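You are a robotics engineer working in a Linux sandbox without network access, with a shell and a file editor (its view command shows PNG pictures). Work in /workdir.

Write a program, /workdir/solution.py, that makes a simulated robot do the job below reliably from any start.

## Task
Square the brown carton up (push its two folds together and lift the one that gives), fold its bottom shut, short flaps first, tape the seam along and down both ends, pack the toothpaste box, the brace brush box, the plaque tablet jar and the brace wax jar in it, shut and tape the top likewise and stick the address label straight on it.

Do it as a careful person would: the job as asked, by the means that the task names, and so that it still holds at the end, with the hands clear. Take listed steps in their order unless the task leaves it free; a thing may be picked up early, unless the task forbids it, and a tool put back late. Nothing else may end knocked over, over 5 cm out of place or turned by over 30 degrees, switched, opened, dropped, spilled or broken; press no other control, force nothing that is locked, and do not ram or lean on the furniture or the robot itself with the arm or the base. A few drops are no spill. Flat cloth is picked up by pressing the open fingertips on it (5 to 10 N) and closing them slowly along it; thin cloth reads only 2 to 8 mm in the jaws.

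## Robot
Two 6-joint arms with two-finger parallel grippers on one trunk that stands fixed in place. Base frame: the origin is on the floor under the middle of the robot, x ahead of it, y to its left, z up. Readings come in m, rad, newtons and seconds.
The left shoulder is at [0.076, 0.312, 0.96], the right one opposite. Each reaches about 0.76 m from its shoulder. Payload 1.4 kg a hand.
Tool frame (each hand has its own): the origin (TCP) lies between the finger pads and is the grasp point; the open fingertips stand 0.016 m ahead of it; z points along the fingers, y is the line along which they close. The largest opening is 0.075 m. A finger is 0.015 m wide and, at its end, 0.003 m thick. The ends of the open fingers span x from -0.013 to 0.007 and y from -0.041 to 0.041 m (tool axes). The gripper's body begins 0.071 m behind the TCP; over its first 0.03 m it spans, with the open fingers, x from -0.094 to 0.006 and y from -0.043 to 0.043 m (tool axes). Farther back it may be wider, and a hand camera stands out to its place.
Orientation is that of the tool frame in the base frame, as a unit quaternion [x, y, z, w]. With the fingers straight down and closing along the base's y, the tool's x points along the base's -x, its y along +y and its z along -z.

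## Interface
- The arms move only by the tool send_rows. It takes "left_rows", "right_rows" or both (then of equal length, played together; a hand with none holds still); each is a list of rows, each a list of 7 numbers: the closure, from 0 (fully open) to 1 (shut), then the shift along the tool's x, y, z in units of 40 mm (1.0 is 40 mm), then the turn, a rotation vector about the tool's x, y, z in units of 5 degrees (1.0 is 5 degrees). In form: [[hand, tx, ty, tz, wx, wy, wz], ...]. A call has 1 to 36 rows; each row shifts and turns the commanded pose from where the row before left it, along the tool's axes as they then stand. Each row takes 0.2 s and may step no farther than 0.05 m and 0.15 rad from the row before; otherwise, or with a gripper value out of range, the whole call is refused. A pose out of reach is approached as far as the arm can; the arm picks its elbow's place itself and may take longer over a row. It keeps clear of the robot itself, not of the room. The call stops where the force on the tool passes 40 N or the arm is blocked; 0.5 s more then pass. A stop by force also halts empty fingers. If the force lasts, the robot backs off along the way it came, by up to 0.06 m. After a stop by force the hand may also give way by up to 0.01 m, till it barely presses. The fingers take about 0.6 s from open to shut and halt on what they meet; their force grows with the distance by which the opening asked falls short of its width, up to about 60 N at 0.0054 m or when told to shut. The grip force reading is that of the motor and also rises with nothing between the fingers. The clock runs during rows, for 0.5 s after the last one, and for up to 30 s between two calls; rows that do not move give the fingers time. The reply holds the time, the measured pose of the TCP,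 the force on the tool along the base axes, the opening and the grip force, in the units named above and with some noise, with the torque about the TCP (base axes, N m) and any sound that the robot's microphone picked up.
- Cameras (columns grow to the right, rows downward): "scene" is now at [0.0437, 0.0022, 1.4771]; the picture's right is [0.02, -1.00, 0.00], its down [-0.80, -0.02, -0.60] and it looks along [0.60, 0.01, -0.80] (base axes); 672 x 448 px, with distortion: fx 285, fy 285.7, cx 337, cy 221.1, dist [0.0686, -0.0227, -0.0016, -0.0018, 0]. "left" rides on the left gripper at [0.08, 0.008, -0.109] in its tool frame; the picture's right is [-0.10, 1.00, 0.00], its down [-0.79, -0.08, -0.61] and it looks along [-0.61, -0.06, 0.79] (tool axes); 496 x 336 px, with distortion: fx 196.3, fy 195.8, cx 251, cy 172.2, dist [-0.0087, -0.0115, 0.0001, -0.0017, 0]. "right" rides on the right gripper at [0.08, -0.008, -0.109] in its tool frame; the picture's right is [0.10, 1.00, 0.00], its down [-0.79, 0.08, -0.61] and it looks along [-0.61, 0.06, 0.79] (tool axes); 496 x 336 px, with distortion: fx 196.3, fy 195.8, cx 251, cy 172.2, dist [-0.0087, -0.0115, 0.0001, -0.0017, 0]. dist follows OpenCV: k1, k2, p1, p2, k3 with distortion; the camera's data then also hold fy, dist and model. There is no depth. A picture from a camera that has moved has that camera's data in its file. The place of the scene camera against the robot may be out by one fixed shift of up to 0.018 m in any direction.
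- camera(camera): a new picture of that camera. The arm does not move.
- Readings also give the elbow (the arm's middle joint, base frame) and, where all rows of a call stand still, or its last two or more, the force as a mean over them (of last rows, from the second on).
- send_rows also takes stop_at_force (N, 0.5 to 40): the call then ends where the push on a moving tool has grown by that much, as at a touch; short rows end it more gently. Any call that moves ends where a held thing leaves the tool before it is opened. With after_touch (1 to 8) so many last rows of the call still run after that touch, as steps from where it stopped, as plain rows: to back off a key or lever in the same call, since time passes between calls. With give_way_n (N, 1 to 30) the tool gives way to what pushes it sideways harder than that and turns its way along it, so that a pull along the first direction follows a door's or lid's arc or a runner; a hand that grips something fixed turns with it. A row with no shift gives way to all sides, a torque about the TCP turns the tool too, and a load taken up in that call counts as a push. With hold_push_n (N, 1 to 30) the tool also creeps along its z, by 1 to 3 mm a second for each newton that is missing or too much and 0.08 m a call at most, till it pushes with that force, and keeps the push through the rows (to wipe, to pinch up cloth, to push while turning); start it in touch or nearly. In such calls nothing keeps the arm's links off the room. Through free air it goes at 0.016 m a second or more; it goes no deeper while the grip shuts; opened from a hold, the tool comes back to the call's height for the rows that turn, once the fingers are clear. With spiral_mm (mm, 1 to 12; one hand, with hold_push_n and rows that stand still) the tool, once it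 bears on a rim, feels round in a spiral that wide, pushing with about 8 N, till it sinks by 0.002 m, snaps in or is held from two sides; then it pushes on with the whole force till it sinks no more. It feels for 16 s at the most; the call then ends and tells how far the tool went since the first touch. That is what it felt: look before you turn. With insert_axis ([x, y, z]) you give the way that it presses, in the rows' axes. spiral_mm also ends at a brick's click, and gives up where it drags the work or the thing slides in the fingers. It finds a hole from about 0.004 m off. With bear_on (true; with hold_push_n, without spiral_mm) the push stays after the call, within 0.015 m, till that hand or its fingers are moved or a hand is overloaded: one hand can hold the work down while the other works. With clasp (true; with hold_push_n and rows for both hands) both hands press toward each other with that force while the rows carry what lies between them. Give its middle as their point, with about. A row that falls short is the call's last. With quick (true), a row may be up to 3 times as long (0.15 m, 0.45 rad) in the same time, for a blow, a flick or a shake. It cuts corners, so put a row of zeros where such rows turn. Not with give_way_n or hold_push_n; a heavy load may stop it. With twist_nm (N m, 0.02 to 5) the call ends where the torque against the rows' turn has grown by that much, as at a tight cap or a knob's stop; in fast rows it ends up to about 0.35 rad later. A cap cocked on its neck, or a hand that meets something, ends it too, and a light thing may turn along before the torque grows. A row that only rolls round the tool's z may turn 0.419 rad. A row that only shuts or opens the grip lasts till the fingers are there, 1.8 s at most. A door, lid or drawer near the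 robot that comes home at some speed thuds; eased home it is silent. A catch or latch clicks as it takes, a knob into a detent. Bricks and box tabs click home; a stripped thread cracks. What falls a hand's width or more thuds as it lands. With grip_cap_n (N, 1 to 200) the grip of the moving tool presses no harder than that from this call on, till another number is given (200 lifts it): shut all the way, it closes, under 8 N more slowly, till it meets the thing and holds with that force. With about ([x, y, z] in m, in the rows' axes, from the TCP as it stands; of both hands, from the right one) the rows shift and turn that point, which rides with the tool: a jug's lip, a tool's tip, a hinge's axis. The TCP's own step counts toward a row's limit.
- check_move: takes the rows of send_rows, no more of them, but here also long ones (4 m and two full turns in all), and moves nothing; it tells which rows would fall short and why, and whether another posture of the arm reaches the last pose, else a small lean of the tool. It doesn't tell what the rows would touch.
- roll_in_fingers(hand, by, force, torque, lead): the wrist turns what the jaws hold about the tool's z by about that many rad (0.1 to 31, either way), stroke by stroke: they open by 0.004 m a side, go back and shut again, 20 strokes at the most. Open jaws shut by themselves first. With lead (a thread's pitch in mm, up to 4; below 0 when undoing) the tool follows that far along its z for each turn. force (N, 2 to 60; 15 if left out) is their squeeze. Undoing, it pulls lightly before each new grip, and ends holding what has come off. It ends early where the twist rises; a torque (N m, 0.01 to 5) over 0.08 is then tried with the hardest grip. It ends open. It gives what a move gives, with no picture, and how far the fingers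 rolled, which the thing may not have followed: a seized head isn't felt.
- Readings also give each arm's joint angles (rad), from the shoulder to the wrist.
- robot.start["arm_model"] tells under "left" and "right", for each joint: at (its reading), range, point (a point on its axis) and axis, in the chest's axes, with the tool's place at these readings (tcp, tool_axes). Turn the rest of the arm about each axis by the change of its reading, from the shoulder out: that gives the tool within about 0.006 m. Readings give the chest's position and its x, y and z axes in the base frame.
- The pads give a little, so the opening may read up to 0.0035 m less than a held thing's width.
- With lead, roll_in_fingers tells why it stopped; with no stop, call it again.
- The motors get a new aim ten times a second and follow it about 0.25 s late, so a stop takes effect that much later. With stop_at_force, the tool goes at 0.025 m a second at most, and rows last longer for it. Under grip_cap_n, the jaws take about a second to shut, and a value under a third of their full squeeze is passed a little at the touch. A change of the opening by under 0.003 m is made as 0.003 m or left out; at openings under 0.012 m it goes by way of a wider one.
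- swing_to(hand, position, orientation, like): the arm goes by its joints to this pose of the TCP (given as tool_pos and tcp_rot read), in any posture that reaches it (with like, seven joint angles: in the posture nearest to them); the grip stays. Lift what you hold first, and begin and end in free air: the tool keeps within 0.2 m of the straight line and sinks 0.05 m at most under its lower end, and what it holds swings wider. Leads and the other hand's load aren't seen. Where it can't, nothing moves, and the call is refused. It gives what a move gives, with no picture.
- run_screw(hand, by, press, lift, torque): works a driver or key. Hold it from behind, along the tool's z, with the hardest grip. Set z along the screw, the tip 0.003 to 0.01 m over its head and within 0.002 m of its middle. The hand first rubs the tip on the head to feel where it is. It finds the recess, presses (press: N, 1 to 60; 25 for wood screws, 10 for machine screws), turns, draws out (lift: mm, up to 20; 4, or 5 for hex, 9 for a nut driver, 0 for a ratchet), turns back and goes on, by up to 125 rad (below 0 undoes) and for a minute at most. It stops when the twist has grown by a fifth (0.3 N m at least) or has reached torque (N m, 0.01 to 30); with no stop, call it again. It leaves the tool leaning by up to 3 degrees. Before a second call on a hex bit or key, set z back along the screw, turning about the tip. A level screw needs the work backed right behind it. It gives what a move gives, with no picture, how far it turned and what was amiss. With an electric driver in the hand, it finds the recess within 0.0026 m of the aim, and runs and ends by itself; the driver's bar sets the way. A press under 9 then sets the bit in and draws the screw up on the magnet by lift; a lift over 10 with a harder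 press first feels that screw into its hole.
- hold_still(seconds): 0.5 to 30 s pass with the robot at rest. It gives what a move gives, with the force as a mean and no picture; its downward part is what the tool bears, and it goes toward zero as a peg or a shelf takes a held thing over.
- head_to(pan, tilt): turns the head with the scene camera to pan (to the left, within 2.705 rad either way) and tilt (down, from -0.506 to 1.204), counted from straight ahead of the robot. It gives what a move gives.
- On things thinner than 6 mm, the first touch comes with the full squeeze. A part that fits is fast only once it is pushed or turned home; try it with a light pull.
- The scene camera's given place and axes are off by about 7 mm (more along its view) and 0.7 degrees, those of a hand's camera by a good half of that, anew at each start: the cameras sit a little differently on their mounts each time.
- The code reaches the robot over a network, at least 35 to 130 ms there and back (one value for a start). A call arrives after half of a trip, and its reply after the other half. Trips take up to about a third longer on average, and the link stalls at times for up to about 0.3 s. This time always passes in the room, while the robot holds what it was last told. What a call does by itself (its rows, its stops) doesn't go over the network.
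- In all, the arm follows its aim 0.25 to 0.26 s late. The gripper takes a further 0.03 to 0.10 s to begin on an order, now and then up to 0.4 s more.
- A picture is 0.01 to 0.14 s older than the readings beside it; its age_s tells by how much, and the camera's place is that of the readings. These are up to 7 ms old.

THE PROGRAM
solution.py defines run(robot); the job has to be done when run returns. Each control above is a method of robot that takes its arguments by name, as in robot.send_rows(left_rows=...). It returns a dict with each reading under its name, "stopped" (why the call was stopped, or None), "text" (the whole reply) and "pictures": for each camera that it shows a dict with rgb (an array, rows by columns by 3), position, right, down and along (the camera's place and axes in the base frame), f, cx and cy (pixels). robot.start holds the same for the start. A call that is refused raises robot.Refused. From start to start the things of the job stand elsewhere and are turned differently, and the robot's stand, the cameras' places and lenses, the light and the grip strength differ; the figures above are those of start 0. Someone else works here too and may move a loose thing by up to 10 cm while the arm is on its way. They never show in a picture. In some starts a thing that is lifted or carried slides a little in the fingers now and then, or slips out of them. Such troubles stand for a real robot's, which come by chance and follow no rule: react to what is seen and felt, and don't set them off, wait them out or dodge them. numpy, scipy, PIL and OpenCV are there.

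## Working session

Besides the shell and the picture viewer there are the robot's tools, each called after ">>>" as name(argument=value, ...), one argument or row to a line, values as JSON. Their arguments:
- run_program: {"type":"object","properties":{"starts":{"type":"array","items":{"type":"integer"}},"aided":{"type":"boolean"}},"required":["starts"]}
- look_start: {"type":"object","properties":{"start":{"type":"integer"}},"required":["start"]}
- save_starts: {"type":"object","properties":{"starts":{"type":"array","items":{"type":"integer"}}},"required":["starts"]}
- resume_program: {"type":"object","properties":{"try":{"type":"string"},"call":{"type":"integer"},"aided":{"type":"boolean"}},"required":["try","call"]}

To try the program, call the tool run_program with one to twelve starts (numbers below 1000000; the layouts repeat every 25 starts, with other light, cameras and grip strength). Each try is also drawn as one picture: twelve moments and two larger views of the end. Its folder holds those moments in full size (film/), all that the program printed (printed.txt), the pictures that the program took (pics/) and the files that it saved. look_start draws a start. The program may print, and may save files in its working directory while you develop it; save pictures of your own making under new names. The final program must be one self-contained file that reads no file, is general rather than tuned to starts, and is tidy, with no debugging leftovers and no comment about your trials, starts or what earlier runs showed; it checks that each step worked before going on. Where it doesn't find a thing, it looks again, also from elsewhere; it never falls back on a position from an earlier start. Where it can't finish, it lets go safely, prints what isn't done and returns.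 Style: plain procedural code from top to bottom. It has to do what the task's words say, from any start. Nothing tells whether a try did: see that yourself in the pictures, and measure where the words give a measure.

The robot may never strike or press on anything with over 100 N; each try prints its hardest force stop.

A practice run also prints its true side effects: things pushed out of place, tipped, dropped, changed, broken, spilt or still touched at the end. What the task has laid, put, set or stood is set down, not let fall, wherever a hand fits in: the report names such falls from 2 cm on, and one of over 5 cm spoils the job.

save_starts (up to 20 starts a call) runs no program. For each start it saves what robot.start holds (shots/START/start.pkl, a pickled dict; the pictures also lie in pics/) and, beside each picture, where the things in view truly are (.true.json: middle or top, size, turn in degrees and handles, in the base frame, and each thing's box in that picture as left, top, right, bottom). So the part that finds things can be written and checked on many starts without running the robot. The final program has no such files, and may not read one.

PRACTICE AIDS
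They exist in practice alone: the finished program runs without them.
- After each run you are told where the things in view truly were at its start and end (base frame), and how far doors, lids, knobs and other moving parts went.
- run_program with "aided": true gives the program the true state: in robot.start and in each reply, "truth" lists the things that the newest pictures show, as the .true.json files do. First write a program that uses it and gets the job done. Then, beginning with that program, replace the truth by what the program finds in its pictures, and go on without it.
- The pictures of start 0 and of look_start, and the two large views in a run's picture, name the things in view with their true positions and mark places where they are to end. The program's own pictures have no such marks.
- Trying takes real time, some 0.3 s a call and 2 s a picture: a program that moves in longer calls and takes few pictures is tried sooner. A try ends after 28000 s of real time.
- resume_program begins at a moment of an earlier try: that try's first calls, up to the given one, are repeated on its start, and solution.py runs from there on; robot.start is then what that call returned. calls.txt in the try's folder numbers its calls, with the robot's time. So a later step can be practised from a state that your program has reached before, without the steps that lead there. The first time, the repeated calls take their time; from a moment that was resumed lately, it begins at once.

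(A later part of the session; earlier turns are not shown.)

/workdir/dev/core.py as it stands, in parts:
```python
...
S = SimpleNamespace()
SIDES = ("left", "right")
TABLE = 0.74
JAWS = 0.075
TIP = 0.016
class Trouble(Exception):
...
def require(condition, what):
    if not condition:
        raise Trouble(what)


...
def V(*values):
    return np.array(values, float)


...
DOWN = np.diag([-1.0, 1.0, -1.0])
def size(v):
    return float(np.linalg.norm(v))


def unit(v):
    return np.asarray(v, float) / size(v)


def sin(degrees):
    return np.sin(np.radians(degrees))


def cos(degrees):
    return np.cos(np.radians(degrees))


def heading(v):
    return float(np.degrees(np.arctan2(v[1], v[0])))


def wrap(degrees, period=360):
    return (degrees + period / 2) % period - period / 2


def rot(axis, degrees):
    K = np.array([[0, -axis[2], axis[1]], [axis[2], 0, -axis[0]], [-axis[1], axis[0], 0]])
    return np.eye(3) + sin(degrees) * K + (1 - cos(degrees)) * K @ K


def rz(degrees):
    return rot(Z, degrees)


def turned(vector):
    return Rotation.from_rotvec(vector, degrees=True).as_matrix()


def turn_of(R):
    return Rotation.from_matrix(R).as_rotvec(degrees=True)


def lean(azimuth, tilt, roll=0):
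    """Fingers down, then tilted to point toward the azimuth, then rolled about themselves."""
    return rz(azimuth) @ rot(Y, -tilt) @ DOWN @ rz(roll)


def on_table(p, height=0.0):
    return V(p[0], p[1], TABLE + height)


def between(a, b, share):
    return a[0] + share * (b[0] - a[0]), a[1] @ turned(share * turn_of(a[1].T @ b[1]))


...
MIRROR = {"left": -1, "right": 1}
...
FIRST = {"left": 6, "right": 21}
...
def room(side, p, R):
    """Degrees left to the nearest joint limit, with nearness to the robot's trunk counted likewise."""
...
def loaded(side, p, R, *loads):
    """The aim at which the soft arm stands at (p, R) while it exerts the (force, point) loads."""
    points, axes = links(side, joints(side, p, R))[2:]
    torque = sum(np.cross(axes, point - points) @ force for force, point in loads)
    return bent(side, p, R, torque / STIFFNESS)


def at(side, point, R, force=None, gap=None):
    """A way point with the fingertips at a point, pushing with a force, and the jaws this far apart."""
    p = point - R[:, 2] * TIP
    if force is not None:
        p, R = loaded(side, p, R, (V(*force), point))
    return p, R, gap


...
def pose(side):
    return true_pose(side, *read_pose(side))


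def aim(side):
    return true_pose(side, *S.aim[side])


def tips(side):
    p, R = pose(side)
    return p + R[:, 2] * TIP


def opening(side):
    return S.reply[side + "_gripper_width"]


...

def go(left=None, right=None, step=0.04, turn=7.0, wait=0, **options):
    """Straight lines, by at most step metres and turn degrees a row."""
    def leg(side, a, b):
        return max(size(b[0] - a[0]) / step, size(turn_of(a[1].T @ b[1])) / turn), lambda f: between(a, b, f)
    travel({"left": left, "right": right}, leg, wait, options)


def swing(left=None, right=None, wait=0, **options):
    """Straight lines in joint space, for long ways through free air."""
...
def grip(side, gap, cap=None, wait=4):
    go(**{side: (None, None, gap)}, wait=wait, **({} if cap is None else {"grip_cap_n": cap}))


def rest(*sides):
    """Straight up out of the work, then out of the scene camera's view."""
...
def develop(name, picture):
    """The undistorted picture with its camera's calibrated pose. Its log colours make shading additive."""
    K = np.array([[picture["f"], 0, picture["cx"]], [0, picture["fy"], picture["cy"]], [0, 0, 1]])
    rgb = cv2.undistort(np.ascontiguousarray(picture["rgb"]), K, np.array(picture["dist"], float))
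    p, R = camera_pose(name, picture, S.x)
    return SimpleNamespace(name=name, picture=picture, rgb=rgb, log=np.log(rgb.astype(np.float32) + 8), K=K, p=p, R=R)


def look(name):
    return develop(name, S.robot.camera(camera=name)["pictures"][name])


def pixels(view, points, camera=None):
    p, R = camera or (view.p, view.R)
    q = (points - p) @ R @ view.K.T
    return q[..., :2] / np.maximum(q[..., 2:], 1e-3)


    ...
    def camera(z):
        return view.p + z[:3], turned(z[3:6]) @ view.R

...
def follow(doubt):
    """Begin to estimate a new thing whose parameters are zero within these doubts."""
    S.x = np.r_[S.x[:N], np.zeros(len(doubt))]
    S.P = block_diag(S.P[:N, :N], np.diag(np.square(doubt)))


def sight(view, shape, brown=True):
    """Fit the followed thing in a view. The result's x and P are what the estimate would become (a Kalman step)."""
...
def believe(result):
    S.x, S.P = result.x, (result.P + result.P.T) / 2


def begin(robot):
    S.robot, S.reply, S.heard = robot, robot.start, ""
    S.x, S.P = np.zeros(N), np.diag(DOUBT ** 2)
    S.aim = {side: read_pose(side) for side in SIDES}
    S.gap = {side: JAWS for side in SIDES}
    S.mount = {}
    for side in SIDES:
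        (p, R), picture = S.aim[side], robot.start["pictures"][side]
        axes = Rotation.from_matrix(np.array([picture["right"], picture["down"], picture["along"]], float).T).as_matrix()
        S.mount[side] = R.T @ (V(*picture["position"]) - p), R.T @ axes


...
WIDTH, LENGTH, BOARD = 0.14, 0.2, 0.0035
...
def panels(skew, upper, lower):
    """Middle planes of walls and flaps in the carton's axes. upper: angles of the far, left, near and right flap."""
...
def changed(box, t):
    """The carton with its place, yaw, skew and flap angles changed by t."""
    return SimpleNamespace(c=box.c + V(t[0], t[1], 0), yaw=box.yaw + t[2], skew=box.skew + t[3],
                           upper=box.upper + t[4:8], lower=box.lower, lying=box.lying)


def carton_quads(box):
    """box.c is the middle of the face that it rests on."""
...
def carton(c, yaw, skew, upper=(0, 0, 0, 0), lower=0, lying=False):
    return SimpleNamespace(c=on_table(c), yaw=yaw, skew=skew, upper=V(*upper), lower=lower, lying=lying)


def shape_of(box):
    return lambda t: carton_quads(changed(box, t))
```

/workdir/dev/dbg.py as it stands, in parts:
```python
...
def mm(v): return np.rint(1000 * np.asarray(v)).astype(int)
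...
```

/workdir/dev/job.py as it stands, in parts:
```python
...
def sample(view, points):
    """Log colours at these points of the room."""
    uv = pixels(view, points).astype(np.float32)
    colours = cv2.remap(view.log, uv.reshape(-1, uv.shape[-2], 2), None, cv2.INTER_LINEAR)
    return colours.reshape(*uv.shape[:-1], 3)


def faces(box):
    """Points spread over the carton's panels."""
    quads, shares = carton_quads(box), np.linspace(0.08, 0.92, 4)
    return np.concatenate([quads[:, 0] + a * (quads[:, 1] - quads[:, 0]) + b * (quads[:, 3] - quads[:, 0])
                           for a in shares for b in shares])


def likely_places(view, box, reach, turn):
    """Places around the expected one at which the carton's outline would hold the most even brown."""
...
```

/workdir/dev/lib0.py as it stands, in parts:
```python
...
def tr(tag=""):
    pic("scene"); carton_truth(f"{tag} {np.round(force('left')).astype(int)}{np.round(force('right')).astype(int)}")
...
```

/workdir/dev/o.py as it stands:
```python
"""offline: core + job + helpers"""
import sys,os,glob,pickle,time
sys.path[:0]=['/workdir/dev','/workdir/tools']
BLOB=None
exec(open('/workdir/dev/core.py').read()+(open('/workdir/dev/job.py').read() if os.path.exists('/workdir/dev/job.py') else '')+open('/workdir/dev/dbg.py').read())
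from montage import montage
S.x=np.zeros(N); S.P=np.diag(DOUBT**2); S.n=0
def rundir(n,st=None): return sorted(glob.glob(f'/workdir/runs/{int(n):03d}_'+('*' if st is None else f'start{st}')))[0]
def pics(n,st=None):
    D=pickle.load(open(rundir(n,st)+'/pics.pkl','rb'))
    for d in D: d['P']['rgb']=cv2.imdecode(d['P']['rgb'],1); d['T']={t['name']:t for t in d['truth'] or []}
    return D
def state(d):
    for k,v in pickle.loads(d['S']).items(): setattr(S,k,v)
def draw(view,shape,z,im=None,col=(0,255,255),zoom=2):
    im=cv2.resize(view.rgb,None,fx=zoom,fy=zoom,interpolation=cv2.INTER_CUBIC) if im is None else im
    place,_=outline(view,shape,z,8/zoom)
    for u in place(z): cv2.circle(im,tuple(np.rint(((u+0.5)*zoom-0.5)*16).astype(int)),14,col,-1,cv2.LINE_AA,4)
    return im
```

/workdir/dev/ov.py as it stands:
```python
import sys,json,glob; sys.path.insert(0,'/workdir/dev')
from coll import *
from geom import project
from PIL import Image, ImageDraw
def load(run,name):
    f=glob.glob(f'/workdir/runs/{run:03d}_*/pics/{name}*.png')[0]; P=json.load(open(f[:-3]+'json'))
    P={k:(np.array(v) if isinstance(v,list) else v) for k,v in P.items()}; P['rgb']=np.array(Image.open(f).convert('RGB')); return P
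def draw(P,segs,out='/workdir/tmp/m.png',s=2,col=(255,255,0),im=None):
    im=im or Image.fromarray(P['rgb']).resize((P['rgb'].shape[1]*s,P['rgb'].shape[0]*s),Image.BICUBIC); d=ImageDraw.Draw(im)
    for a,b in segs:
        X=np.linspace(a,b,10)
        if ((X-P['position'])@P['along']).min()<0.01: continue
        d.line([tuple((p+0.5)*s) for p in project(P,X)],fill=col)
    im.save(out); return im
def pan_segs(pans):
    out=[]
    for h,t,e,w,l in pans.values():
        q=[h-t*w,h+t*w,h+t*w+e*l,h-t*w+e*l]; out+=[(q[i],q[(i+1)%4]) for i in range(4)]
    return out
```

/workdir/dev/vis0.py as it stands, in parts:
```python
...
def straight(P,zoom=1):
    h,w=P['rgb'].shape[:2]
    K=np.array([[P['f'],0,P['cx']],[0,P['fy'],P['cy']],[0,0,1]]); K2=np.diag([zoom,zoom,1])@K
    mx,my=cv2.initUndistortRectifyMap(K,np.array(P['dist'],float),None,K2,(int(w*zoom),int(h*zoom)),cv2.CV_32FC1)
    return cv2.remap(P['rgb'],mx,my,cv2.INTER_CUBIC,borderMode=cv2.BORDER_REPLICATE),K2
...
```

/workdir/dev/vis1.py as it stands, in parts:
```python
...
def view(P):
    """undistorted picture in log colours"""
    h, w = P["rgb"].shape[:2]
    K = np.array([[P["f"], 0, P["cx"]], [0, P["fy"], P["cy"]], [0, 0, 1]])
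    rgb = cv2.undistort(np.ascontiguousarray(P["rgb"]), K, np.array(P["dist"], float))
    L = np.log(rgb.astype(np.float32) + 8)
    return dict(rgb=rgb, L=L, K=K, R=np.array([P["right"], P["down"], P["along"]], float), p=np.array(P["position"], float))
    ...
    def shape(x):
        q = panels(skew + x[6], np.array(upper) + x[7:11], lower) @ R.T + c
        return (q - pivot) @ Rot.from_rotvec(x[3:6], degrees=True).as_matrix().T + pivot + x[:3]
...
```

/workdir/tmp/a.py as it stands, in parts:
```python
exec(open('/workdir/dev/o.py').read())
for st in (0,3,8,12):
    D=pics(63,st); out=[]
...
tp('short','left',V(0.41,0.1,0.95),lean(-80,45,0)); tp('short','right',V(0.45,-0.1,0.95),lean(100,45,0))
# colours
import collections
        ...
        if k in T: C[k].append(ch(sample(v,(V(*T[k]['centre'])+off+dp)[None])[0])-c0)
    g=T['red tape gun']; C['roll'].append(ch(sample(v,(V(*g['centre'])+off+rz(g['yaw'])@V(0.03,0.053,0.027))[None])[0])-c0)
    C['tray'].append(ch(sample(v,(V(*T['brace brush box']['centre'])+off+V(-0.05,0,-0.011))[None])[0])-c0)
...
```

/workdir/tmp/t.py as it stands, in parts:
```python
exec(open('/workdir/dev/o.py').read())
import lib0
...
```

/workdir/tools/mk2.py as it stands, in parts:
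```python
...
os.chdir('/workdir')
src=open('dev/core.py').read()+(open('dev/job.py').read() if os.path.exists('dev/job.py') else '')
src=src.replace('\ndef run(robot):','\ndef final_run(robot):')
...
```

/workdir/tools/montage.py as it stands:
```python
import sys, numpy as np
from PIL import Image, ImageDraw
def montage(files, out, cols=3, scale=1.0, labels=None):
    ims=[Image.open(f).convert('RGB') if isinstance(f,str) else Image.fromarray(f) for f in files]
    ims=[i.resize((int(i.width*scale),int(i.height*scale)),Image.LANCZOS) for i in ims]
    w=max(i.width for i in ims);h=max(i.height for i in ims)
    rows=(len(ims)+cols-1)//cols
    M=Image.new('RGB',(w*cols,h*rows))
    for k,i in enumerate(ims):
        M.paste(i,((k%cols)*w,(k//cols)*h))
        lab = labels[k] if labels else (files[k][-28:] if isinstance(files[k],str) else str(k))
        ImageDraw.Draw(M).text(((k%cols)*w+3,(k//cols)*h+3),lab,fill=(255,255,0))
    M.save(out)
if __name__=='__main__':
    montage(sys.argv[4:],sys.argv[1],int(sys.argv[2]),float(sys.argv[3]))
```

```bash
cd /workdir; python3 - <<'E'
s=open('tmp/a.py').read()
s=s[:s.index('for st in (0,3,8,12)')]+s[s.index('# colours'):]
s=s.replace("    g=T['red tape gun']; C","    if 'red tape gun' in T: g=T['red tape gun']; print(st,g); C")
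open('tmp/a.py','w').write(s)
E
python3 tmp/a.py | cut -c1-400; cat dev/sph.py; cat dev/coll.py
```

```text
0 {'name': 'red tape gun', 'centre': [0.508, -0.292, 0.769], 'size': [0.307, 0.125, 0.058], 'yaw': -3.0, 'tilt': 0, 'foot_top_z': [0.74, 0.798], 'handles': [[0.414, -0.305, 0.769]]}
2 {'name': 'red tape gun', 'centre': [0.443, -0.328, 0.769], 'size': [0.307, 0.125, 0.058], 'yaw': 3.0, 'tilt': 0, 'foot_top_z': [0.74, 0.798], 'handles': [[0.351, -0.351, 0.769]]}
3 {'name': 'red tape gun', 'centre': [0.505, -0.318, 0.769], 'size': [0.307, 0.125, 0.058], 'yaw': -3.0, 'tilt': 0, 'foot_top_z': [0.74, 0.798], 'handles': [[0.411, -0.331, 0.769]]}
8 {'name': 'red tape gun', 'centre': [0.505, -0.28, 0.769], 'size': [0.307, 0.125, 0.058], 'yaw': 0.0, 'tilt': 0, 'foot_top_z': [0.74, 0.798], 'handles': [[0.412, -0.297, 0.769]]}
9 {'name': 'red tape gun', 'centre': [0.41, -0.312, 0.769], 'size': [0.307, 0.125, 0.058], 'yaw': 8.0, 'tilt': 0, 'foot_top_z': [0.74, 0.798], 'handles': [[0.32, -0.342, 0.769]]}
12 {'name': 'red tape gun', 'centre': [0.47, -0.32, 0.769], 'size': [0.307, 0.125, 0.058], 'yaw': -1.0, 'tilt': 0, 'foot_top_z': [0.74, 0.798], 'handles': [[0.376, -0.335, 0.769]]}
15 {'name': 'red tape gun', 'centre': [0.518, -0.315, 0.769], 'size': [0.307, 0.125, 0.058], 'yaw': 4.0, 'tilt': 0, 'foot_top_z': [0.74, 0.798], 'handles': [[0.426, -0.339, 0.769]]}
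17 {'name': 'red tape gun', 'centre': [0.475, -0.371, 0.769], 'size': [0.307, 0.125, 0.058], 'yaw': -1.0, 'tilt': 0, 'foot_top_z': [0.74, 0.798], 'handles': [[0.381, -0.386, 0.769]]}
19 {'name': 'red tape gun', 'centre': [0.393, -0.344, 0.769], 'size': [0.307, 0.125, 0.058], 'yaw': -2.0, 'tilt': 0, 'foot_top_z': [0.74, 0.798], 'handles': [[0.299, -0.358, 0.769]]}
carton [0.19 0.34 4.88] [0.14 0.29 4.77] [0.24 0.38 4.98]
brace wax jar [0.27 0.5  0.02] [ 0.26  0.47 -0.01] [0.28 0.52 0.04]
plaque tablet jar [ 0.13 -0.91  0.05] [ 0.11 -0.93  0.02] [ 0.14 -0.91  0.07]
brace brush box [-0.74 -0.02  0.08] [-0.88 -0.06 -0.1 ] [-0.65  0.05  0.14]
toothpaste box [-0.49 -0.64  0.09] [-0.63 -0.73 -0.05] [-0.41 -0.6   0.31]
address label [-0.19 -0.31  0.51] [-0.2  -0.34  0.46] [-0.15 -0.29  0.63]
red tape gun [ 0.79 -0.18 -0.39] [ 0.76 -0.23 -0.71] [ 0.81 -0.05 -0.35]
roll [ 0.18  0.27 -0.1 ] [ 0.16  0.22 -0.16] [ 0.2   0.39 -0.05]
tray [-0.2  -0.32  0.51] [-0.22 -0.33  0.46] [-0.2  -0.3   0.54]
[{'name': 'address label', 'centre': [0.409, -0.491, 0.815], 'size': [0.066, 0.102, 0.0], 'yaw': -92.0, 'tilt': 0, 'foot_top_z': [0.814, 0.816]}, {'name': 'label feeder', 'centre': [0.441, -0.492, 0.777], 'size': [0.12, 0.118, 0.075], 'yaw': -92.0, 'tilt': 0, 'foot_top_z': [0.74, 0.815]}, {'name': 'red tape gun', 'centre': [0.393, -0.344, 0.769], 'size': [0.307, 0.125, 0.058], 'yaw': -2.0, 'tilt':
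import sys; sys.path.insert(0,'/workdir/dev')
from ov import *
exec(open('/workdir/dev/steps.py').read())
def hand_balls(w):
    b=[(x,s*(w/2+y),z,r) for s in (1,-1) for x,y,z,r in ((-0.002,0.002,0.011,0.006),(-0.007,0.004,-0.006,0.012),(-0.016,0.006,-0.03,0.02),(-0.012,0.01,-0.055,0.018),(-0.042,0.01,-0.053,0.02),(-0.072,0.012,-0.066,0.018))]
    b+=[(x,y,-0.08,0.02) for x in (-0.076,-0.044,-0.012) for y in (-0.028,0.028)]
    b+=[(-0.044,0,z,0.033) for z in (-0.105,-0.135,-0.165,-0.19)]+[(0.09,0,-0.118,0.022),(0.015,0,-0.125,0.012),(0.045,0,-0.125,0.012)]
    return np.array(b)
def placed(b,p,R): return np.c_[p+b[:,:3]@R.T,b[:,3]]
def arm_balls(side,p,R,w=0):
    j2,j3,j4,wr=arm(side,p,R)[1]
    L=[np.r_[a+(b-a)*f,r] for a,b,n,r in ((j2,j3,6,0.05),(j3,j4,6,0.045),(j4,wr,2,0.045)) for f in np.linspace(0,1,n)]
    return np.vstack([placed(hand_balls(w),p,R),L])
GUN=np.array([(x,-0.018,0,0.015) for x in np.arange(-0.143,-0.02,0.02)]+[(0.03+0.027*np.cos(a),0.012+0.027*np.sin(a),0,0.03) for a in np.arange(6)*np.pi/3]+[(0.141,-0.05,z,0.015) for z in (-0.016,0.012)]+[(0.11,-0.035,z,0.02) for z in (-0.012,0.008)]+[(0.08,-0.02,z,0.022) for z in (-0.01,0.008)])
def gap(A,B): return (np.linalg.norm(A[:,None,:3]-B[None,:,:3],axis=2)-A[:,None,3]-B[None,:,3]).min()
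POLE=np.array([(0,0,z,0.04) for z in np.arange(0.9,1.45,0.04)])
import sys; sys.path.insert(0,'/workdir/dev')
from off import *
from geom import hand_parts, edges
import functools
@functools.lru_cache(None)
def cloud(w,side):
    E=edges(hand_parts(w,side)); P=[]
    for a,b in E:
        n=int(np.linalg.norm(b-a)/0.006)+1; P+= [a+(b-a)*k/n for k in range(n+1)]
    return np.unique(np.round(P,4),axis=0)
def panels(c,yaw,zc,ang):
    """ang: fold angles dict L,R,N,F ; panel=(origin,e1,e2,half1,len2)"""
    out={}
    for k,az,half,w in (("L",90,0.1,0.067),("R",270,0.1,0.067),("N",180,0.07,0.098),("F",0,0.07,0.098)):
        o=rz(yaw+az)@V(1,0,0); t=rz(90)@o; h=V(c[0],c[1],zc)+o*half; a=np.radians(ang.get(k,0))
        out[k]=(h,t,-o*np.sin(a)+V(0,0,np.cos(a)),w,0.07); out["w"+k]=(h,t,V(0,0,-1),w+0.003,zc-0.74)
    return out
def dist(P,pan):
    h,t,e,w,l=pan; d=P-h; a=np.clip(d@t,-w,w); b=np.clip(d@e,0,l)
    return np.linalg.norm(d-np.outer(a,t)-np.outer(b,e),axis=1)
def world(side,pt,R,w=0.0):
    C=cloud(w,side); p,_=tip(pt,R); return p+C@R.T, C
def clearance(side,pt,R,pans,active=(),w=0.0,near=0.03):
    P,C=world(side,pt,R,w); best=(1,"")
    for k,pan in pans.items():
        Q=P[C[:,2]<0.016-near] if k in active else P
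        best=min(best,(dist(Q,pan).min(),k))
    return best
from scipy.spatial import cKDTree
def hh(A,B): return cKDTree(A[::2]).query(B[::2])[0].min()
def stroke_R(yaw, az, ln, sd, roll): return rz(yaw + az + 180) @ rot([1,0,0], sd) @ rot([0,1,0], -ln) @ DOWN @ rz(roll)
def flap_pt(c, yaw, az, half, zc, a, side=0, r=0.05, off=0.005):
    a = np.radians(a); out = rz(yaw + az) @ V(1,0,0); n = out*np.cos(a) + V(0,0,np.sin(a)); e = -out*np.sin(a) + V(0,0,np.cos(a))
    return V(c[0], c[1], zc) + out*half + rz(yaw + az) @ V(0, side, 0) + e*r + n*off
```

```bash
cd /workdir
cat >> dev/job.py <<'E'


# ---------------------------------------------------------------- finding the other things by their colours

# Each test takes red over green, green over blue and lightness, all as logarithms and relative to the carton.
COLOURS = {
    "red": lambda a, b, light: (a > 0.42) & (b < 0.12),
    "orange": lambda a, b, light: (a > 0.1) & (a < 0.5) & (b > 0.25),
    "purple": lambda a, b, light: (a > -0.1) & (b < -0.6),
    "green": lambda a, b, light: (a < -0.42) & (b > -0.22),
    "blue": lambda a, b, light: (a < -0.3) & (b < -0.55) & (b < 0.6 * a - 0.1),
    "white": lambda a, b, light: (abs(a + 0.19) < 0.12) & (abs(b + 0.31) < 0.15) & (light > 0.25),
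    "wood": lambda a, b, light: (abs(a) < 0.12) & (b > -0.1) & (light > -0.6),
    "dark": lambda a, b, light: (b < -0.25) & (a > -0.5) & (light < -0.35),
}
CELL = 0.0015


def patches(view, colour, height, join=0.005):
    """The patches of a colour, taken to lie this high over the table, as rectangles, the largest first."""
    xs, ys = np.arange(0.12, 0.95, CELL), np.arange(-0.8, 0.65, CELL)
    c = sample(view, np.stack(np.broadcast_arrays(xs[:, None], ys, TABLE + height), -1)) - S.tint[view.name]
    mask = COLOURS[colour](c[..., 0] - c[..., 1], c[..., 1] - c[..., 2], c.mean(2)) & (c.mean(2) > -2.5)
    mask = cv2.morphologyEx(mask.astype(np.uint8), cv2.MORPH_OPEN, np.ones((3, 3)))
    mask = cv2.morphologyEx(mask, cv2.MORPH_CLOSE, np.ones((int(join / CELL) | 1,) * 2))
    found = []
    for contour in cv2.findContours(mask, cv2.RETR_EXTERNAL, cv2.CHAIN_APPROX_NONE)[0]:
        corners = cv2.boxPoints(cv2.minAreaRect(contour))[:, ::-1] * CELL + V(xs[0], ys[0])
        short, long = sorted(corners[[0, 2]] - corners[1], key=size)
        found.append(SimpleNamespace(c=on_table(corners.mean(0)), long=size(long), short=size(short), yaw=heading(long),
                                     low=corners.min(0), high=corners.max(0), area=cv2.contourArea(contour) * CELL ** 2))
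    return sorted(found, key=lambda patch: -patch.area)
E
cat > tmp/a.py <<'E'
exec(open('/workdir/dev/o.py').read())
for st in (0,2,3,4,6,7,8,9,12,15,17,19):
    D=pics(63,st); state(D[0]); v=develop('scene',D[0]['P']); box=carton(V(0.45,0.03,0),0,178,lying=True); follow([0.012,0.012,3,0.2,.3,.3,.3,.3])
    box=likely_places(v,box,0.2,30)[0]; r=sight(v,shape_of(box)); believe(r); v=develop('scene',D[0]['P']); T=D[0]['T']; b=changed(box,S.x[N:])
    S.tint={'scene':np.median(sample(v,faces(b)),0)}
    f=lambda p:f"{mm(p.c[:2])}{mm(p.long)}x{mm(p.short)}@{wrap(p.yaw,180):.0f}"
    out=[]
    for col,h,j,n in (('red',0.03,.005,2),('orange',0.027,.005,3),('purple',0.035,.005,2),('green',0.015,.03,2),('blue',0.019,.03,2),('white',0.008,.005,4),('dark',0.06,.02,3),('wood',0,.005,1)):
        out.append(col[:2]+':'+' '.join(f(p) for p in patches(v,col,h,j)[:n] if p.area>1e-4))
    print(st,*out) if st in (0,3,7,15) else print(st,*out[:5])
E
python3 tmp/a.py
```

```text
0 re:[ 565 -287]72x71@-90 [ 424 -298]142x35@0 or:[ 574 -293]202x106@-25 [784 -55]93x35@79 [438 211]39x34@45 pu:[437 290]45x36@45 gr:[533 250]96x57@-90 bl:[617 250]132x54@-90 wh:[ 325 -588]495x442@-22 [836  35]481x227@-90 [220 492]315x199@-90 [518 249]284x172@0 da:[150  11]950x60@-90 [ 364 -718]393x208@-31 [ 527 -453]158x142@-88 wo:[631  45]1207x636@-90
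2 re:[ 349 -352]139x38@4 [ 485 -330]73x73@45 or:[ 472 -324]141x106@-32 [681 -39]93x31@75 [891 109]82x16@49 pu:[375 281]39x39@0 gr:[470 239]96x57@-90 bl:[552 220]90x51@-90
3 re:[ 416 -318]141x37@0 [ 555 -309]70x69@45 or:[ 562 -318]202x108@-45 [769 -94]90x36@84 [434 215]39x35@0 pu:[434 294]41x38@0 gr:[530 253]96x57@-90 bl:[614 254]132x54@-90 wh:[ 311 -551]498x381@-90 [832  -3]497x236@-90 [515 253]285x174@0 [217 492]315x193@-90 da:[146  15]944x55@90 [ 374 -703]382x199@-30 [ 502 -446]158x141@-89 wo:[620  49]1200x659@-90
4 re:[ 641 -186]74x72@-90 [ 497 -198]146x29@-2 or:[ 648 -188]204x106@-17 [867 -69]93x35@-78 [488 315]40x34@27 pu:[487 393]48x35@37 gr:[584 354]99x58@-90 bl:[667 356]137x56@-90
6 re:[ 410 -296]141x38@4 [ 548 -271]74x74@0 or:[ 536 -263]147x108@-40 [ 746 -216]97x34@-83 [900 -63]73x22@66 pu:[393 336]46x36@45 gr:[490 298]96x57@-90 bl:[574 300]133x53@-89
7 re:[ 594 -192]73x72@45 [ 457 -219]143x34@4 or:[ 602 -194]197x106@-13 [807  51]92x35@87 [472 315]40x34@45 pu:[471 392]48x36@45 gr:[568 354]99x58@-90 bl:[649 351]128x57@-88 wh:[328 -75]1449x416@-90 [854 168]478x191@-90 [524 353]225x172@1 [ 464 -408]114x74@2 da:[145   8]951x51@-90 [ 427 -735]279x111@-38 [ 452 -362]152x142@-88 wo:[653  98]1107x599@-90
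8 re:[ 428 -280]143x36@-1 [ 569 -265]72x72@-56 or:[ 559 -258]155x108@-38 [743  -3]95x34@-88 [910 178]83x19@63 pu:[439 347]47x36@45 gr:[537 308]98x58@89 bl:[618 309]133x54@-90
9 re:[ 336 -334]137x39@8 [ 470 -301]71x70@0 or:[ 458 -293]142x107@-45 [ 655 -274]91x28@88 [ 824 -141]70x20@56 pu:[337 286]39x38@-90 gr:[434 247]93x54@-90 bl:[532 221]103x44@62
12 re:[ 542 -307]74x72@-90 [ 402 -321]141x37@0 or:[ 531 -297]147x108@-48 [ 733 -144]90x34@83 [931   0]74x19@51 pu:[395 296]43x35@45 gr:[493 257]94x56@-90 bl:[576 258]130x53@-89
15 re:[ 421 -334]141x40@4 [ 560 -312]71x69@-90 or:[ 549 -301]148x109@-45 [ 747 -216]96x35@82 [424 207]39x36@0 pu:[425 285]42x39@0 gr:[519 244]96x57@-90 bl:[601 243]131x55@-90 wh:[ 821 -149]507x257@-90 [ 329 -549]473x317@-25 [216 483]333x192@-90 [482 243]236x171@-1 da:[144   5]953x48@-90 [ 446 -476]160x142@88 [ 429 -702]276x50@-37 wo:[625  41]1215x649@-90
17 re:[ 401 -382]140x38@0 [ 542 -373]73x71@0 or:[ 531 -360]149x110@-52 [ 738 -174]92x34@-89 [910 -20]75x21@62 pu:[394 236]39x38@0 gr:[491 195]95x56@-90 bl:[574 177]88x53@-90
19 re:[ 310 -369]139x38@0 [ 446 -357]72x70@-90 or:[ 440 -346]145x110@-60 [ 679 -114]89x29@-83 [328 193]36x34@45 pu:[327 270]41x35@45 gr:[424 231]95x53@-90 bl:[506 233]131x51@-90
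```

```bash
cd /workdir; for r in 036 037 048 055 056 058 059; do echo "== $r"; sed -n '/^def main/,/^def run/p' runs/${r}_start1/solution.py | grep -v '^$' | cut -c1-260 | head -14; done; sed -n 1,32p runs/036_start1/printed.txt | cut -c1-200
```

```text
== 036
== 037
== 048
def main(robot):
    begin(robot); S.log=[]; S.misses=0
    c,yaw=box_truth(); print(c,yaw)
    drag_top(c,yaw,V(0.42,0.0,TABLE),-3,0.916)
    swing(**REST); c,yaw=box_truth(); c=V(*S.truth["brown carton inside"]["top"][:2],TABLE); print(c,yaw); S.c=c; S.yaw=yaw
    if abs(yaw)<12: flip(c,yaw)
def run(robot):
== 055
def main(robot):
    begin(robot); S.log=[]; S.misses=0
    tumble(S.c, S.yaw)
    walls("wall")
def run(robot):
== 056
def main(robot):
    begin(robot); S.log=[]; S.misses=0
    swing(**REST)
    c,yaw=flat_truth(); roof=V(*S.truth["brown carton"]["centre"])+V(0.017,0,0)
    roof=V(*S.truth["brown carton"]["centre"])
    stand_up(roof,yaw,V(0.43,0.0,TABLE),12,al=45)
    swing(**REST); walls("wall")
    yaw=S.truth["brown carton"]["yaw"]; c=(V(*S.truth["brown carton left wall"]["centre"])+V(*S.truth["brown carton right wall"]["centre"]))/2; c[2]=TABLE
    print(S.truth["brown carton"], c)
def run(robot):
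== 058
def main(robot):
    begin(robot); S.log=[]; S.misses=0
    def boxnow():
        t=S.truth["brown carton"]; y=t["yaw"]+90; return V(*(V(*t["centre"])-rz(y)@V(0.072,0,0))[:2],TABLE), y
    pic("scene"); c,yaw=boxnow(); c=c-V(0.006,0.004,0)
    pack("brace brush box", c, yaw, 180, -0.031, -0.058, 0.046, 10, 15, 0.045, 0.022, 90, -5, shift=0.02, depth=0.012)
    c,yaw=boxnow(); c=c-V(0.006,0.004,0)
    pack("plaque tablet jar", c, yaw, 180, -0.031, -0.005, 0.052, 10, 0, 0.038, 0.04, 180, 0)
    c,yaw=boxnow(); c=c-V(0.006,0.004,0)
    pack("brace wax jar", c, yaw, 180, -0.031, 0.046, 0.05, 10, -5, 0.042, 0.032, 180, 0)
    swing(**REST); things("box","jar"); S.c,S.yaw=boxnow()
def run(robot):
== 059
def main(robot):
    begin(robot); S.log=[]; S.misses=0
    def boxnow():
        t=S.truth["brown carton"]; y=t["yaw"]+90; return V(*(V(*t["centre"])-rz(y)@V(0.072,0,0))[:2],TABLE), y
    pic("scene"); c,yaw=boxnow()
    short_flaps(c,yaw,0.84)
    swing(**REST); pic("scene"); c,yaw=boxnow(); print(c,yaw)
    pinch_turn(c,yaw,0.8445,V(0.43,-0.01,TABLE),57)
    swing(**REST); pic("scene"); S.c,S.yaw=boxnow(); print(S.c,S.yaw)
def run(robot):
[5] grip | r p=[ 0.379 -0.322  0.768] e=[ 0 -2  1] r=[-0.5 -0.  -0.2] F=[-1.3  0.5 -0.8] w=0.0218
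{'name': 'red tape gun', 'centre': [0.489, -0.299, 0.769], 'size': [0.307, 0.125, 0.058], 'yaw': 2.0, 'tilt': 0, 'foot_top_z': [0.74, 0.798], 'handles': [[0.396, -0.319, 0.769]]}
drag lag [array([-17.,   3.,  -0.]), array([-17.,  -3.,  -0.])]
drag lag [array([ 0.,  2., -0.]), array([ 1., -2., -0.])]
[0.4   0.015 0.74 ] 2.0
CHECKPOINT a 21
table [-0.035  0.111  0.003] [-0.035 -0.261  0.001]
[27] contact [-35 111   3][ -32 -234    2] [ 0  0 18][ 1 -5  4] LW=2 |  [0.402, 0.028, 0.742] yaw -90.0 tilt 0
[29] 2 [-35 109   3][ -32 -231    2] [ 0  3 18][ 0 -9  4] LW=2 |  [0.402, 0.028, 0.742] yaw -89.0 tilt 0
[32] 10 [-36 107   4][ -30 -226   20] [-1 10 19][  2 -16   1] LW=9 |  [0.403, 0.028, 0.742] yaw -89.0 tilt 0
[34] 20 [-36 107   4][ -29 -220   45] [ 0 10 16][  2 -16   2] LW=20 |  [0.403, 0.028, 0.742] yaw -89.0 tilt 0
[36] 45 [-35 108   3][ -29 -189   99] [ 2  6 19][ 0 -7  4] LW=45 |  [0.403, 0.027, 0.742] yaw -89.0 tilt 0
[38] 95 [-35 109   4][-33 -90 139] [ 0  6 14][-2 -8  6] LW=91 RW=91 |  [0.4, 0.024, 0.743] yaw -91.0 tilt 1
[41] 139 [-36 328 198][-36  12 102] [0 0 0][-1 -4  7] LW=135 RW=135 |  [0.4, 0.028, 0.742] yaw -89.0 tilt 0
[43] free [0 0 0][1 1 0] LW=81 |  [0.399, 0.03, 0.742] yaw -89.0 tilt 0
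[45] 10 s later [0 0 0][1 1 0] LW=81 |  [0.399, 0.03, 0.742] yaw -89.0 tilt 0
[47] 139 [-35 328 198][-40   5  81] [0 0 0][-1 -1  2] LW=128 RW=128 |  [0.4, 0.06, 0.743] yaw -92.0 tilt 0
[49] free [-1  0  0][0 0 0] LW=81 RW=81 |  [0.401, 0.064, 0.742] yaw -92.0 tilt 0
[51] 139 [-35 328 199][-41   5  80] [1 0 0][-1 -2  1] LW=126 RW=126 |  [0.4, 0.065, 0.742] yaw -92.0 tilt 0
[54] free [0 0 0][-1  0 -1] LW=81 RW=81 |  [0.401, 0.069, 0.742] yaw -92.0 tilt 0
[56] 10 s later [0 0 0][-1  0 -1] LW=81 RW=81 |  [0.401, 0.069, 0.742] yaw -92.0 tilt 0
CHECKPOINT b 56
```

```bash
cd /workdir; python3 - <<'E'
s=open('dev/core.py').read()
s=s.replace('''def between(a, b, share):
    return a[0] + share * (b[0] - a[0]), a[1] @ turned(share * turn_of(a[1].T @ b[1]))
''','''def between(a, b, share, pivot):
    """A pose part way from a to b, such that the tool's point pivot goes straight."""
    R = a[1] @ turned(share * turn_of(a[1].T @ b[1]))
    return (1 - share) * (a[0] + a[1] @ pivot) + share * (b[0] + b[1] @ pivot) - R @ pivot, R
''')
s=s.replace('''def go(left=None, right=None, step=0.04, turn=7.0, wait=0, **options):
    """Straight lines, by at most step metres and turn degrees a row."""
    def leg(side, a, b):
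        return max(size(b[0] - a[0]) / step, size(turn_of(a[1].T @ b[1])) / turn), lambda f: between(a, b, f)
''','''def go(left=None, right=None, step=0.04, turn=7.0, wait=0, **options):
    """Straight lines of each hand's working point, by at most step metres and turn degrees a row."""
    def leg(side, a, b):
        pivot = S.pivot[side]
        shift = max(size(b[0] + b[1] @ pivot - a[0] - a[1] @ pivot), size(b[0] - a[0]))
        return max(shift / step, size(turn_of(a[1].T @ b[1])) / turn), lambda f: between(a, b, f, pivot)
''')
s=s.replace('''    S.mount = {}
''','''    S.pivot = {side: TIP * Z for side in SIDES}
    S.mount, S.tint = {}, {}
''')
open('dev/core.py','w').write(s)
E
cat > dev/job.py <<'E'


def within(box, v, u, height):
    """A point given by its place over the carton's footprint and its height over the table."""
    return box.c + rz(box.yaw) @ V(v, u, height)


def relative(box, point):
    return rz(box.yaw).T @ (point - box.c)


# ---------------------------------------------------------------- finding the carton, and calibrating on it

def sample(view, points):
    """Log colours at these points of the room."""
    uv = pixels(view, points).astype(np.float32)
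    colours = cv2.remap(view.log, uv.reshape(-1, uv.shape[-2], 2), None, cv2.INTER_LINEAR)
    return colours.reshape(*uv.shape[:-1], 3)


def faces(box):
    """Points spread over the carton's panels."""
    quads, shares = carton_quads(box), np.linspace(0.08, 0.92, 4)
    return np.concatenate([quads[:, 0] + a * (quads[:, 1] - quads[:, 0]) + b * (quads[:, 3] - quads[:, 0])
                           for a in shares for b in shares])


def likely_places(view, box, reach, turn):
    """Places around the expected one at which the carton's outline would hold the most even brown."""
    steps = np.arange(-reach, reach + 0.001, 0.012)
    shifts = np.array([V(x, y, 0) for x in steps for y in steps])
    points, ranked = faces(box) - box.c, []
    for yaw in np.arange(-turn, turn + 1, 5):
        colours = sample(view, box.c + shifts[:, None] + points @ rz(yaw).T)
        warmth = colours[..., 0] - colours[..., 2]
        middle = np.median(warmth, axis=1)
        uneven = np.minimum(abs(warmth - middle[:, None]), 0.1).mean(1) + (abs(middle - 0.65) > 0.35)
        ranked += [(uneven[k], *shifts[k, :2], yaw) for k in np.argsort(uneven)[:1]]
    return [changed(box, np.r_[t[1:], np.zeros(5)]) for t in sorted(ranked)[:4]]


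def expect(box, place=0.012, yaw=4.0, skew=2.0, flaps=3.0):
    """Follow the carton anew from this guess, with these doubts."""
    S.box = S.guess = box
    follow(np.r_[place, place, yaw, skew, np.broadcast_to(flaps, 4)])


def accept(result):
    believe(result)
    S.box = changed(S.guess, S.x[N:])


def find_carton(*guesses, reach=0.12, turn=20, **doubts):
    """With the arms out of the way, search the scene picture for the carton in any of the guessed states."""
    rest()
    S.view, results = look("scene"), []
    for guess in guesses:
        for box in [guess] + likely_places(S.view, guess, reach, turn):
            expect(box, **doubts)
            results.append((sight(S.view, shape_of(box)), box))
    result, box = max(results, key=lambda pair: pair[0].score)
    require(result.share > 0.4, "the carton is not to be seen as it should be")
    expect(box, **doubts)
    accept(result)
    S.view = develop("scene", S.view.picture)
    return S.box


def glance(side, view=None):
    """Improve what is known of the carton and of this arm from its camera. Tells whether the carton was there."""
    result = sight(view or look(side), shape_of(S.guess))
    there = result.count > 30 and result.share > (0.22 if S.box.skew > 170 else 0.45)
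    if there:
        accept(result)
    return there


def facing(target, R, distance):
    """The pose from which a hand's camera has the target just above its fingertips."""
    return target - distance * unit(R @ V(-0.36, 0, 1)) - R @ V(0.08, 0, -0.109), R, JAWS


def correct(measure, measured, doubt):
    """A Kalman step for a direct measurement."""
    H = np.array([(measure(S.x + step) - measure(S.x)) / 1e-4 for step in 1e-4 * np.eye(len(S.x))]).T
    gain = np.linalg.solve(H @ S.P @ H.T + doubt ** 2 * np.eye(len(H)), H @ S.P).T
    believe(SimpleNamespace(x=S.x + gain @ (measured - measure(S.x)), P=S.P - gain @ H @ S.P))


def calibrate_mount(side, views):
    """Place a hand's camera by its open fingertips, the only dark things that all its views share."""
    def expected(x):
        (offset, mount), x = S.mount[side], x[FIRST[side]:]
        corners = np.array([V(0.005, y, TIP) for y in (-0.039, 0.039)])
        return pixels(views[0], corners, (offset + x[9:12], turned(x[12:15]) @ mount)).ravel()

    light, found = np.max([view.rgb[..., 0] for view in views], axis=0).astype(np.float32), []
    for u, v in np.rint(expected(S.x)).astype(int).reshape(2, 2):
        patch = cv2.resize(light[v - 18:v + 22, u - 22:u + 22], None, fx=4, fy=4, interpolation=cv2.INTER_CUBIC)
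        dark = patch < (np.percentile(patch, 4) + np.percentile(patch[:40], 30)) / 2
        labels = cv2.connectedComponents(dark.astype(np.uint8))[1]
        rows, columns = np.nonzero(labels == np.bincount(labels[-8:][dark[-8:]], minlength=2).argmax())
        top = rows < rows.min() + 5
        found += [u - 22 + (columns[top].mean() - 1.5) / 4, v - 18 + (rows.min() - 2) / 4]
    error = found - expected(S.x)
    if abs(error).max() < 17 and abs(error[1] - error[3]) < 3.5:
        correct(expected, V(*found), 0.7)


def calibrate():
    """Find the flat carton, then learn each arm's joint offsets from three views of it."""
    box = find_carton(carton(V(0.45, 0.03), 0, 178, lying=True), reach=0.2, turn=30, skew=0.2, flaps=0.3)
    S.tint["scene"] = np.median(sample(S.view, faces(box)), axis=0)
    for side, s in MIRROR.items():
        views = []
        for azimuth, tilt, roll in ((40, 22, 0), (65, 30, 75), (45, 25, -65)):
            swing(**{side: facing(within(box, 0, -0.07, 0), lean(azimuth * s, tilt, roll * s), 0.32)}, wait=1)
            views.append(look(side))
        rest(side)
        calibrate_mount(side, views)
        require(sum(glance(side, view) for view in views) > 1, "the carton was not to be seen from the hand")
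        S.tint[side] = np.median([np.median(sample(view, faces(S.box)[::2]), axis=0) for view in views], axis=0)


# ---------------------------------------------------------------- finding the other things by their colours

# Each test takes red over green, green over blue and lightness, all as logarithms and relative to the carton.
COLOURS = {
    "red": lambda a, b, light: (a > 0.42) & (b < 0.12),
    "orange": lambda a, b, light: (a > 0.1) & (a < 0.5) & (b > 0.25),
    "purple": lambda a, b, light: (a > -0.1) & (b < -0.6),
    "green": lambda a, b, light: (a < -0.42) & (b > -0.22),
    "blue": lambda a, b, light: (a < -0.27) & (b < -0.48) & (b < 0.6 * a - 0.1),
    "white": lambda a, b, light: (abs(a + 0.19) < 0.12) & (abs(b + 0.31) < 0.15) & (light > 0.2),
    "not wood": lambda a, b, light: b < -0.15,
}
CELL = 0.0015


def coloured(view, colour, points):
    c = sample(view, points) - S.tint[view.name]
    return COLOURS[colour](c[..., 0] - c[..., 1], c[..., 1] - c[..., 2], c.mean(-1)) & (c.mean(-1) > -2.5)


def patch(view, colour, height, sides, near, reach, join=0.005):
    """The patch of a colour, this high over the table and near a place, whose sides are most like those given."""
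    xs, ys = (near[k] + np.arange(-reach - sides[0], reach + sides[0], CELL) for k in (0, 1))
    mask = coloured(view, colour, np.stack(np.broadcast_arrays(xs[:, None], ys, TABLE + height), -1))
    mask = cv2.morphologyEx(mask.astype(np.uint8), cv2.MORPH_OPEN, np.ones((3, 3)))
    mask = cv2.morphologyEx(mask, cv2.MORPH_CLOSE, np.ones((int(join / CELL) | 1,) * 2))
    found = []
    for contour in cv2.findContours(mask, cv2.RETR_EXTERNAL, cv2.CHAIN_APPROX_NONE)[0]:
        corners = cv2.boxPoints(cv2.minAreaRect(contour))[:, ::-1] * CELL + V(xs[0], ys[0])
        short, long = sorted(corners[[0, 2]] - corners[1], key=size)
        misfit = max(abs(size(long) - sides[0]), abs(size(short) - sides[1])) / (0.012 + 0.12 * sides[0])
        if misfit < 1 and size(corners.mean(0) - near[:2]) < reach:
            found.append(SimpleNamespace(c=on_table(corners.mean(0)), yaw=heading(long), misfit=misfit))
    return min(found, key=lambda thing: thing.misfit, default=None)


def see_gun(view, near, reach):
    """The lying gun, by the middle of its handle. Its yaw points from the handle to the roller."""
    gun = patch(view, "red", 0.029, (0.133, 0.03), near.c, reach)
    if gun:
        gun.yaw = near.yaw + wrap(gun.yaw - near.yaw, 180)
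    return gun


def see_label(view, near, reach):
    label = patch(view, "white", 0.075, (0.102, 0.066), near, reach, join=0.012)
    if label:
        label.yaw = wrap(label.yaw, 180)
    return label


def survey():
    """Note where the tray, the gun, the label feeder and the table's front edge are."""
    view, c = develop("scene", S.view.picture), S.box.c
    S.tray = patch(view, "not wood", 0.008, (0.282, 0.172), c + 0.24 * Y, 0.2)
    S.home = see_gun(view, SimpleNamespace(c=c - 0.33 * Y, yaw=0), 0.3)
    S.label = see_label(view, c - 0.48 * Y, 0.25)
    require(S.tray and S.home and S.label, "the tray, the tape gun and the label are not all to be seen")
    line = on_table(S.tray.c) - np.arange(0.15, 0.3, CELL)[:, None] * X
    S.front = line[coloured(view, "not wood", line).argmax(), 0]
    S.gun = S.home
    S.spot = on_table(V(max(0.39, S.tray.c[0] - 0.1), S.tray.c[1] - 0.245))


# ---------------------------------------------------------------- the tape gun

# Places in the gun's axes, from the middle of its handle: x toward the roller, y toward the roll, z up as it lies.
ROLLER, HUB, WEIGHT = V(0.233, -0.032, 0), V(0.122, 0.03, 0), V(0.112, 0.016, -0.004)
GRASPS = {"plain": (V(0.007, 0, -0.002), rot(Y, -20) @ DOWN), "reversed": (V(0.047, 0, -0.002), rot(Y, -20) @ DOWN @ rz(180))}


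def lying(gun, lift=0.0):
    """The place of the roller and the axes of a gun on the table."""
    return gun.c + rz(gun.yaw) @ ROLLER + (0.029 + lift) * Z, rz(gun.yaw)


def holding(roller, G, force=(0, 0, 0), carried=1.0, grasp=None):
    """The way point at which the held gun has this roller place and these axes, and pushes with a force."""
    offset, R = grasp or S.grasp
    loads = (4 * carried * Z, roller + G @ (WEIGHT - ROLLER)), (V(*force), roller)
    return loaded("right", roller + G @ (offset - ROLLER), G @ R, *loads)


def held_gun():
    (p, R), (offset, turn) = pose("right"), S.grasp
    return p + R @ turn.T @ (ROLLER - offset), R @ turn.T


def take_gun(way):
    """Grip the handle of the lying gun and lift it."""
    def over(lift):
        return (*holding(*lying(S.gun, lift), carried=0, grasp=GRASPS[way]), 0.055)

    for _ in range(4):
        swing(right=over(0.1), wait=1)
        gun = see_gun(look("right"), S.gun, 0.15)
        if gun and size(gun.c - S.gun.c) < 0.02:
            break
        if not gun:
            rest()
            gun = see_gun(look("scene"), S.gun, 0.4)
        require(gun, "the tape gun is not to be seen")
        S.gun = gun
    S.gun = gun
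    go(right=[over(0.05), over(0)], step=0.015)
    grip("right", 0, cap=200)
    require(0.017 < opening("right") < 0.026, "the tape gun's handle was missed")
    S.grasp = GRASPS[way]
    S.pivot["right"] = S.grasp[1].T @ (ROLLER - S.grasp[0])
    go(right=[holding(*lying(gun, lift)) for lift in (0.01, 0.05)], step=0.015)


def lay_gun(place):
    go(right=[holding(*lying(place, lift)) for lift in (0.05, 0.012)], step=0.03)
    go(right=holding(*lying(place, -0.002), carried=0), step=0.005)
    S.gun, S.grasp, S.pivot["right"] = place, None, TIP * Z
    grip("right", 0.055, wait=2)
    go(right=(aim("right")[0] + 0.1 * Z, None))


# ---------------------------------------------------------------- squaring the carton up

def slide(points, goals, turns, force):
    """Press both shut hands on the carton at two points and slide them to two goals."""
    swing(**{s: at(s, points[s] + 0.09 * Z, turns[s], gap=0) for s in SIDES})
    go(**{s: at(s, points[s] + 0.02 * Z, turns[s]) for s in SIDES})
    go(**{s: [at(s, points[s] - 0.002 * Z, turns[s]), at(s, points[s], turns[s], -force * Z)] for s in SIDES}, step=0.005)
    lag = {s: np.zeros(3) for s in SIDES}
    for share in (0.34, 0.67, 1, 1, 1):
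        wanted = goals(share)
        go(**{s: at(s, wanted[s] + lag[s], turns[s], -force * Z) for s in SIDES}, step=0.01)
        errors = {s: (wanted[s] - tips(s)) * V(1, 1, 0) for s in SIDES}
        lag = {s: lag[s] + 0.8 * errors[s] for s in SIDES}
        if share == 1 and max(map(size, errors.values())) < 0.004:
            break
    go(**{s: at(s, tips(s), turns[s], -force / 2 * Z) for s in SIDES}, step=0.012)
    go(**{s: at(s, tips(s) + 0.06 * Z, turns[s]) for s in SIDES}, step=0.02)


def drag(box, c, yaw, spots, turns, force):
    """Slide the carton to a place and yaw by pressing on two spots of it."""
    def goals(share):
        moved = carton(box.c + share * (c - box.c), box.yaw + share * (yaw - box.yaw), box.skew)
        return {s: within(moved, *spots[s]) for s in SIDES}
    slide(goals(0), goals, turns, force)
    box.c, box.yaw = on_table(c), yaw


def make_room():
    """Bring the gun's roll and the flat carton apart, so that a hand fits at each fold."""
    behind = S.spot[0] + 0.13 - (S.gun.c + rz(S.gun.yaw) @ HUB)[0]
    if behind > 0.012:
        take_gun("plain")
        lay_gun(SimpleNamespace(c=S.gun.c + behind * X, yaw=S.gun.yaw))
    for _ in range(3):
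        box = find_carton(S.box, skew=0.2, flaps=0.3)
        if size(box.c - S.spot) < 0.012 and abs(box.yaw) < 4:
            return
        drag(box, S.spot, 0, {"left": (0, 0.04, 0.01), "right": (0, -0.17, 0.012)},
             {"left": lean(-45, 15), "right": lean(20, 15)}, 4)


def square_up():
    """The left hand stops the left fold. The right one pushes the right fold toward it, lifts it and overbends it."""
    box = S.box
    G, x = rz(box.yaw), -0.035
    RL, RR = G @ lean(-90, 26, -90), G @ lean(90, 19.5, 90)

    def stop(push, down=18):
        return at("left", within(box, x, 0.111, 0.002), RL, G @ V(0, -push, -down))

    def arc(angle, push, down=0, tilt=19.5, along=0):
        risen = V(0, WIDTH * (1 - cos(angle)), WIDTH * sin(angle) - 0.005)
        force = push * unit(V(0, WIDTH + LENGTH, 0) - risen) + V(0, along, -down)
        return at("right", within(box, *(start + risen)), G @ lean(90, tilt, 90), G @ force)

    def risen():
        return relative(box, tips("right"))[2] - start[2]

    swing(left=at("left", within(box, x, 0.114, 0.07), RL, gap=0), right=at("right", within(box, x, -0.266, 0.08), RR, gap=0.015))
    go(left=at("left", within(box, x, 0.112, 0.018), RL), right=at("right", within(box, x, -0.266, 0.018), RR), step=0.02)
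    go(left=at("left", within(box, x, 0.111, 0.002), RL, 4 * RL[:, 2]),
       right=at("right", within(box, x, -0.266, 0.002), RR, 3 * RR[:, 2]), step=0.005)
    go(left=stop(0), step=0.005)
    height = relative(box, tips("right"))[2]; tr("table", mm(relative(box, tips("left"))), mm(relative(box, tips("right"))))
    go(right=at("right", within(box, x, -0.238, height - 0.002), RR, G @ V(0, 3, -3)), step=0.005)
    start = V(x, relative(box, tips("left"))[1] - 0.353, height)
    go(left=stop(4), right=arc(2, 7, 2), step=0.005)
    start[1] = relative(box, tips("right"))[1]; tr("2", mm(relative(box, tips("left"))), mm(relative(box, tips("right"))))
    go(left=stop(5), right=arc(8, 7), step=0.005)
    go(left=stop(12), right=arc(10, 18), step=0.01, turn=2.3); tr("10", mm(relative(box, tips("right"))))
    require(relative(box, tips("right"))[1] < start[1] + 0.025, "the finger slipped off the carton's fold")
    go(right=arc(20, 17), step=0.006, turn=2.3); tr("20", mm(relative(box, tips("right"))))
    require(relative(box, tips("right"))[1] < start[1] + 0.035, "the finger slipped off the carton's fold")
    go(left=stop(7), right=[arc(26, 14), arc(32, 11), arc(45, 8)], step=0.01, turn=2.3); tr("45", mm(relative(box, tips("right"))))
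    go(left=stop(4, 14), right=[arc(58, 6, 0, 23), arc(70, 5, 0, 27), arc(80, 4.5, 0, 31), arc(90, 4.5, 0, 31), arc(95, 4, 3, 31)],
       step=0.012, turn=2.3); tr("95", mm(relative(box, tips("right"))))
    go(left=[at("left", within(box, x, 0.135, 0.04), RL), at("left", within(box, x, 0.25, 0.12), RL),
             at("left", within(box, x, 0.33, 0.2), G @ lean(-90, 10, -90))], step=0.03)
    go(right=[arc(105, 0, 5, 31, 1)] + [arc(angle, 0, 3, 31) for angle in (115, 125, 133, 139)], step=0.012); tr("139", mm(relative(box, tips("right"))))
    go(right=[arc(angle, 0, 1, 31) for angle in (130, 120, 110, 100)] + [at("right", within(box, x, -0.085, 0.19), G @ lean(90, 35, 90))],
       step=0.015)
    box = find_carton(carton(box.c, box.yaw, 98, lying=True), skew=5)
    require(box.skew < 106, "the carton did not stay square")


def pinching(slant, pitch):
    """Jaws that close across a flap of the lying carton from the front left, pitched down toward its far side."""
    z, y = rz(-slant) @ X, -Z
    return rot(Y, pitch) @ np.column_stack([np.cross(y, z), y, z])
E
grep -n "def frame_zx" -A4 dev/lib0.py
```

```text
14:def frame_zx(z, x):
15-    z = unit(z); x = np.asarray(x, float); x = unit(x - z * (x @ z))
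16-    return np.column_stack([x, np.cross(z, x), z])
17-DOWN = frame([0,0,-1],[0,1,0])
18-def V(*a): return np.array(a, float)
```

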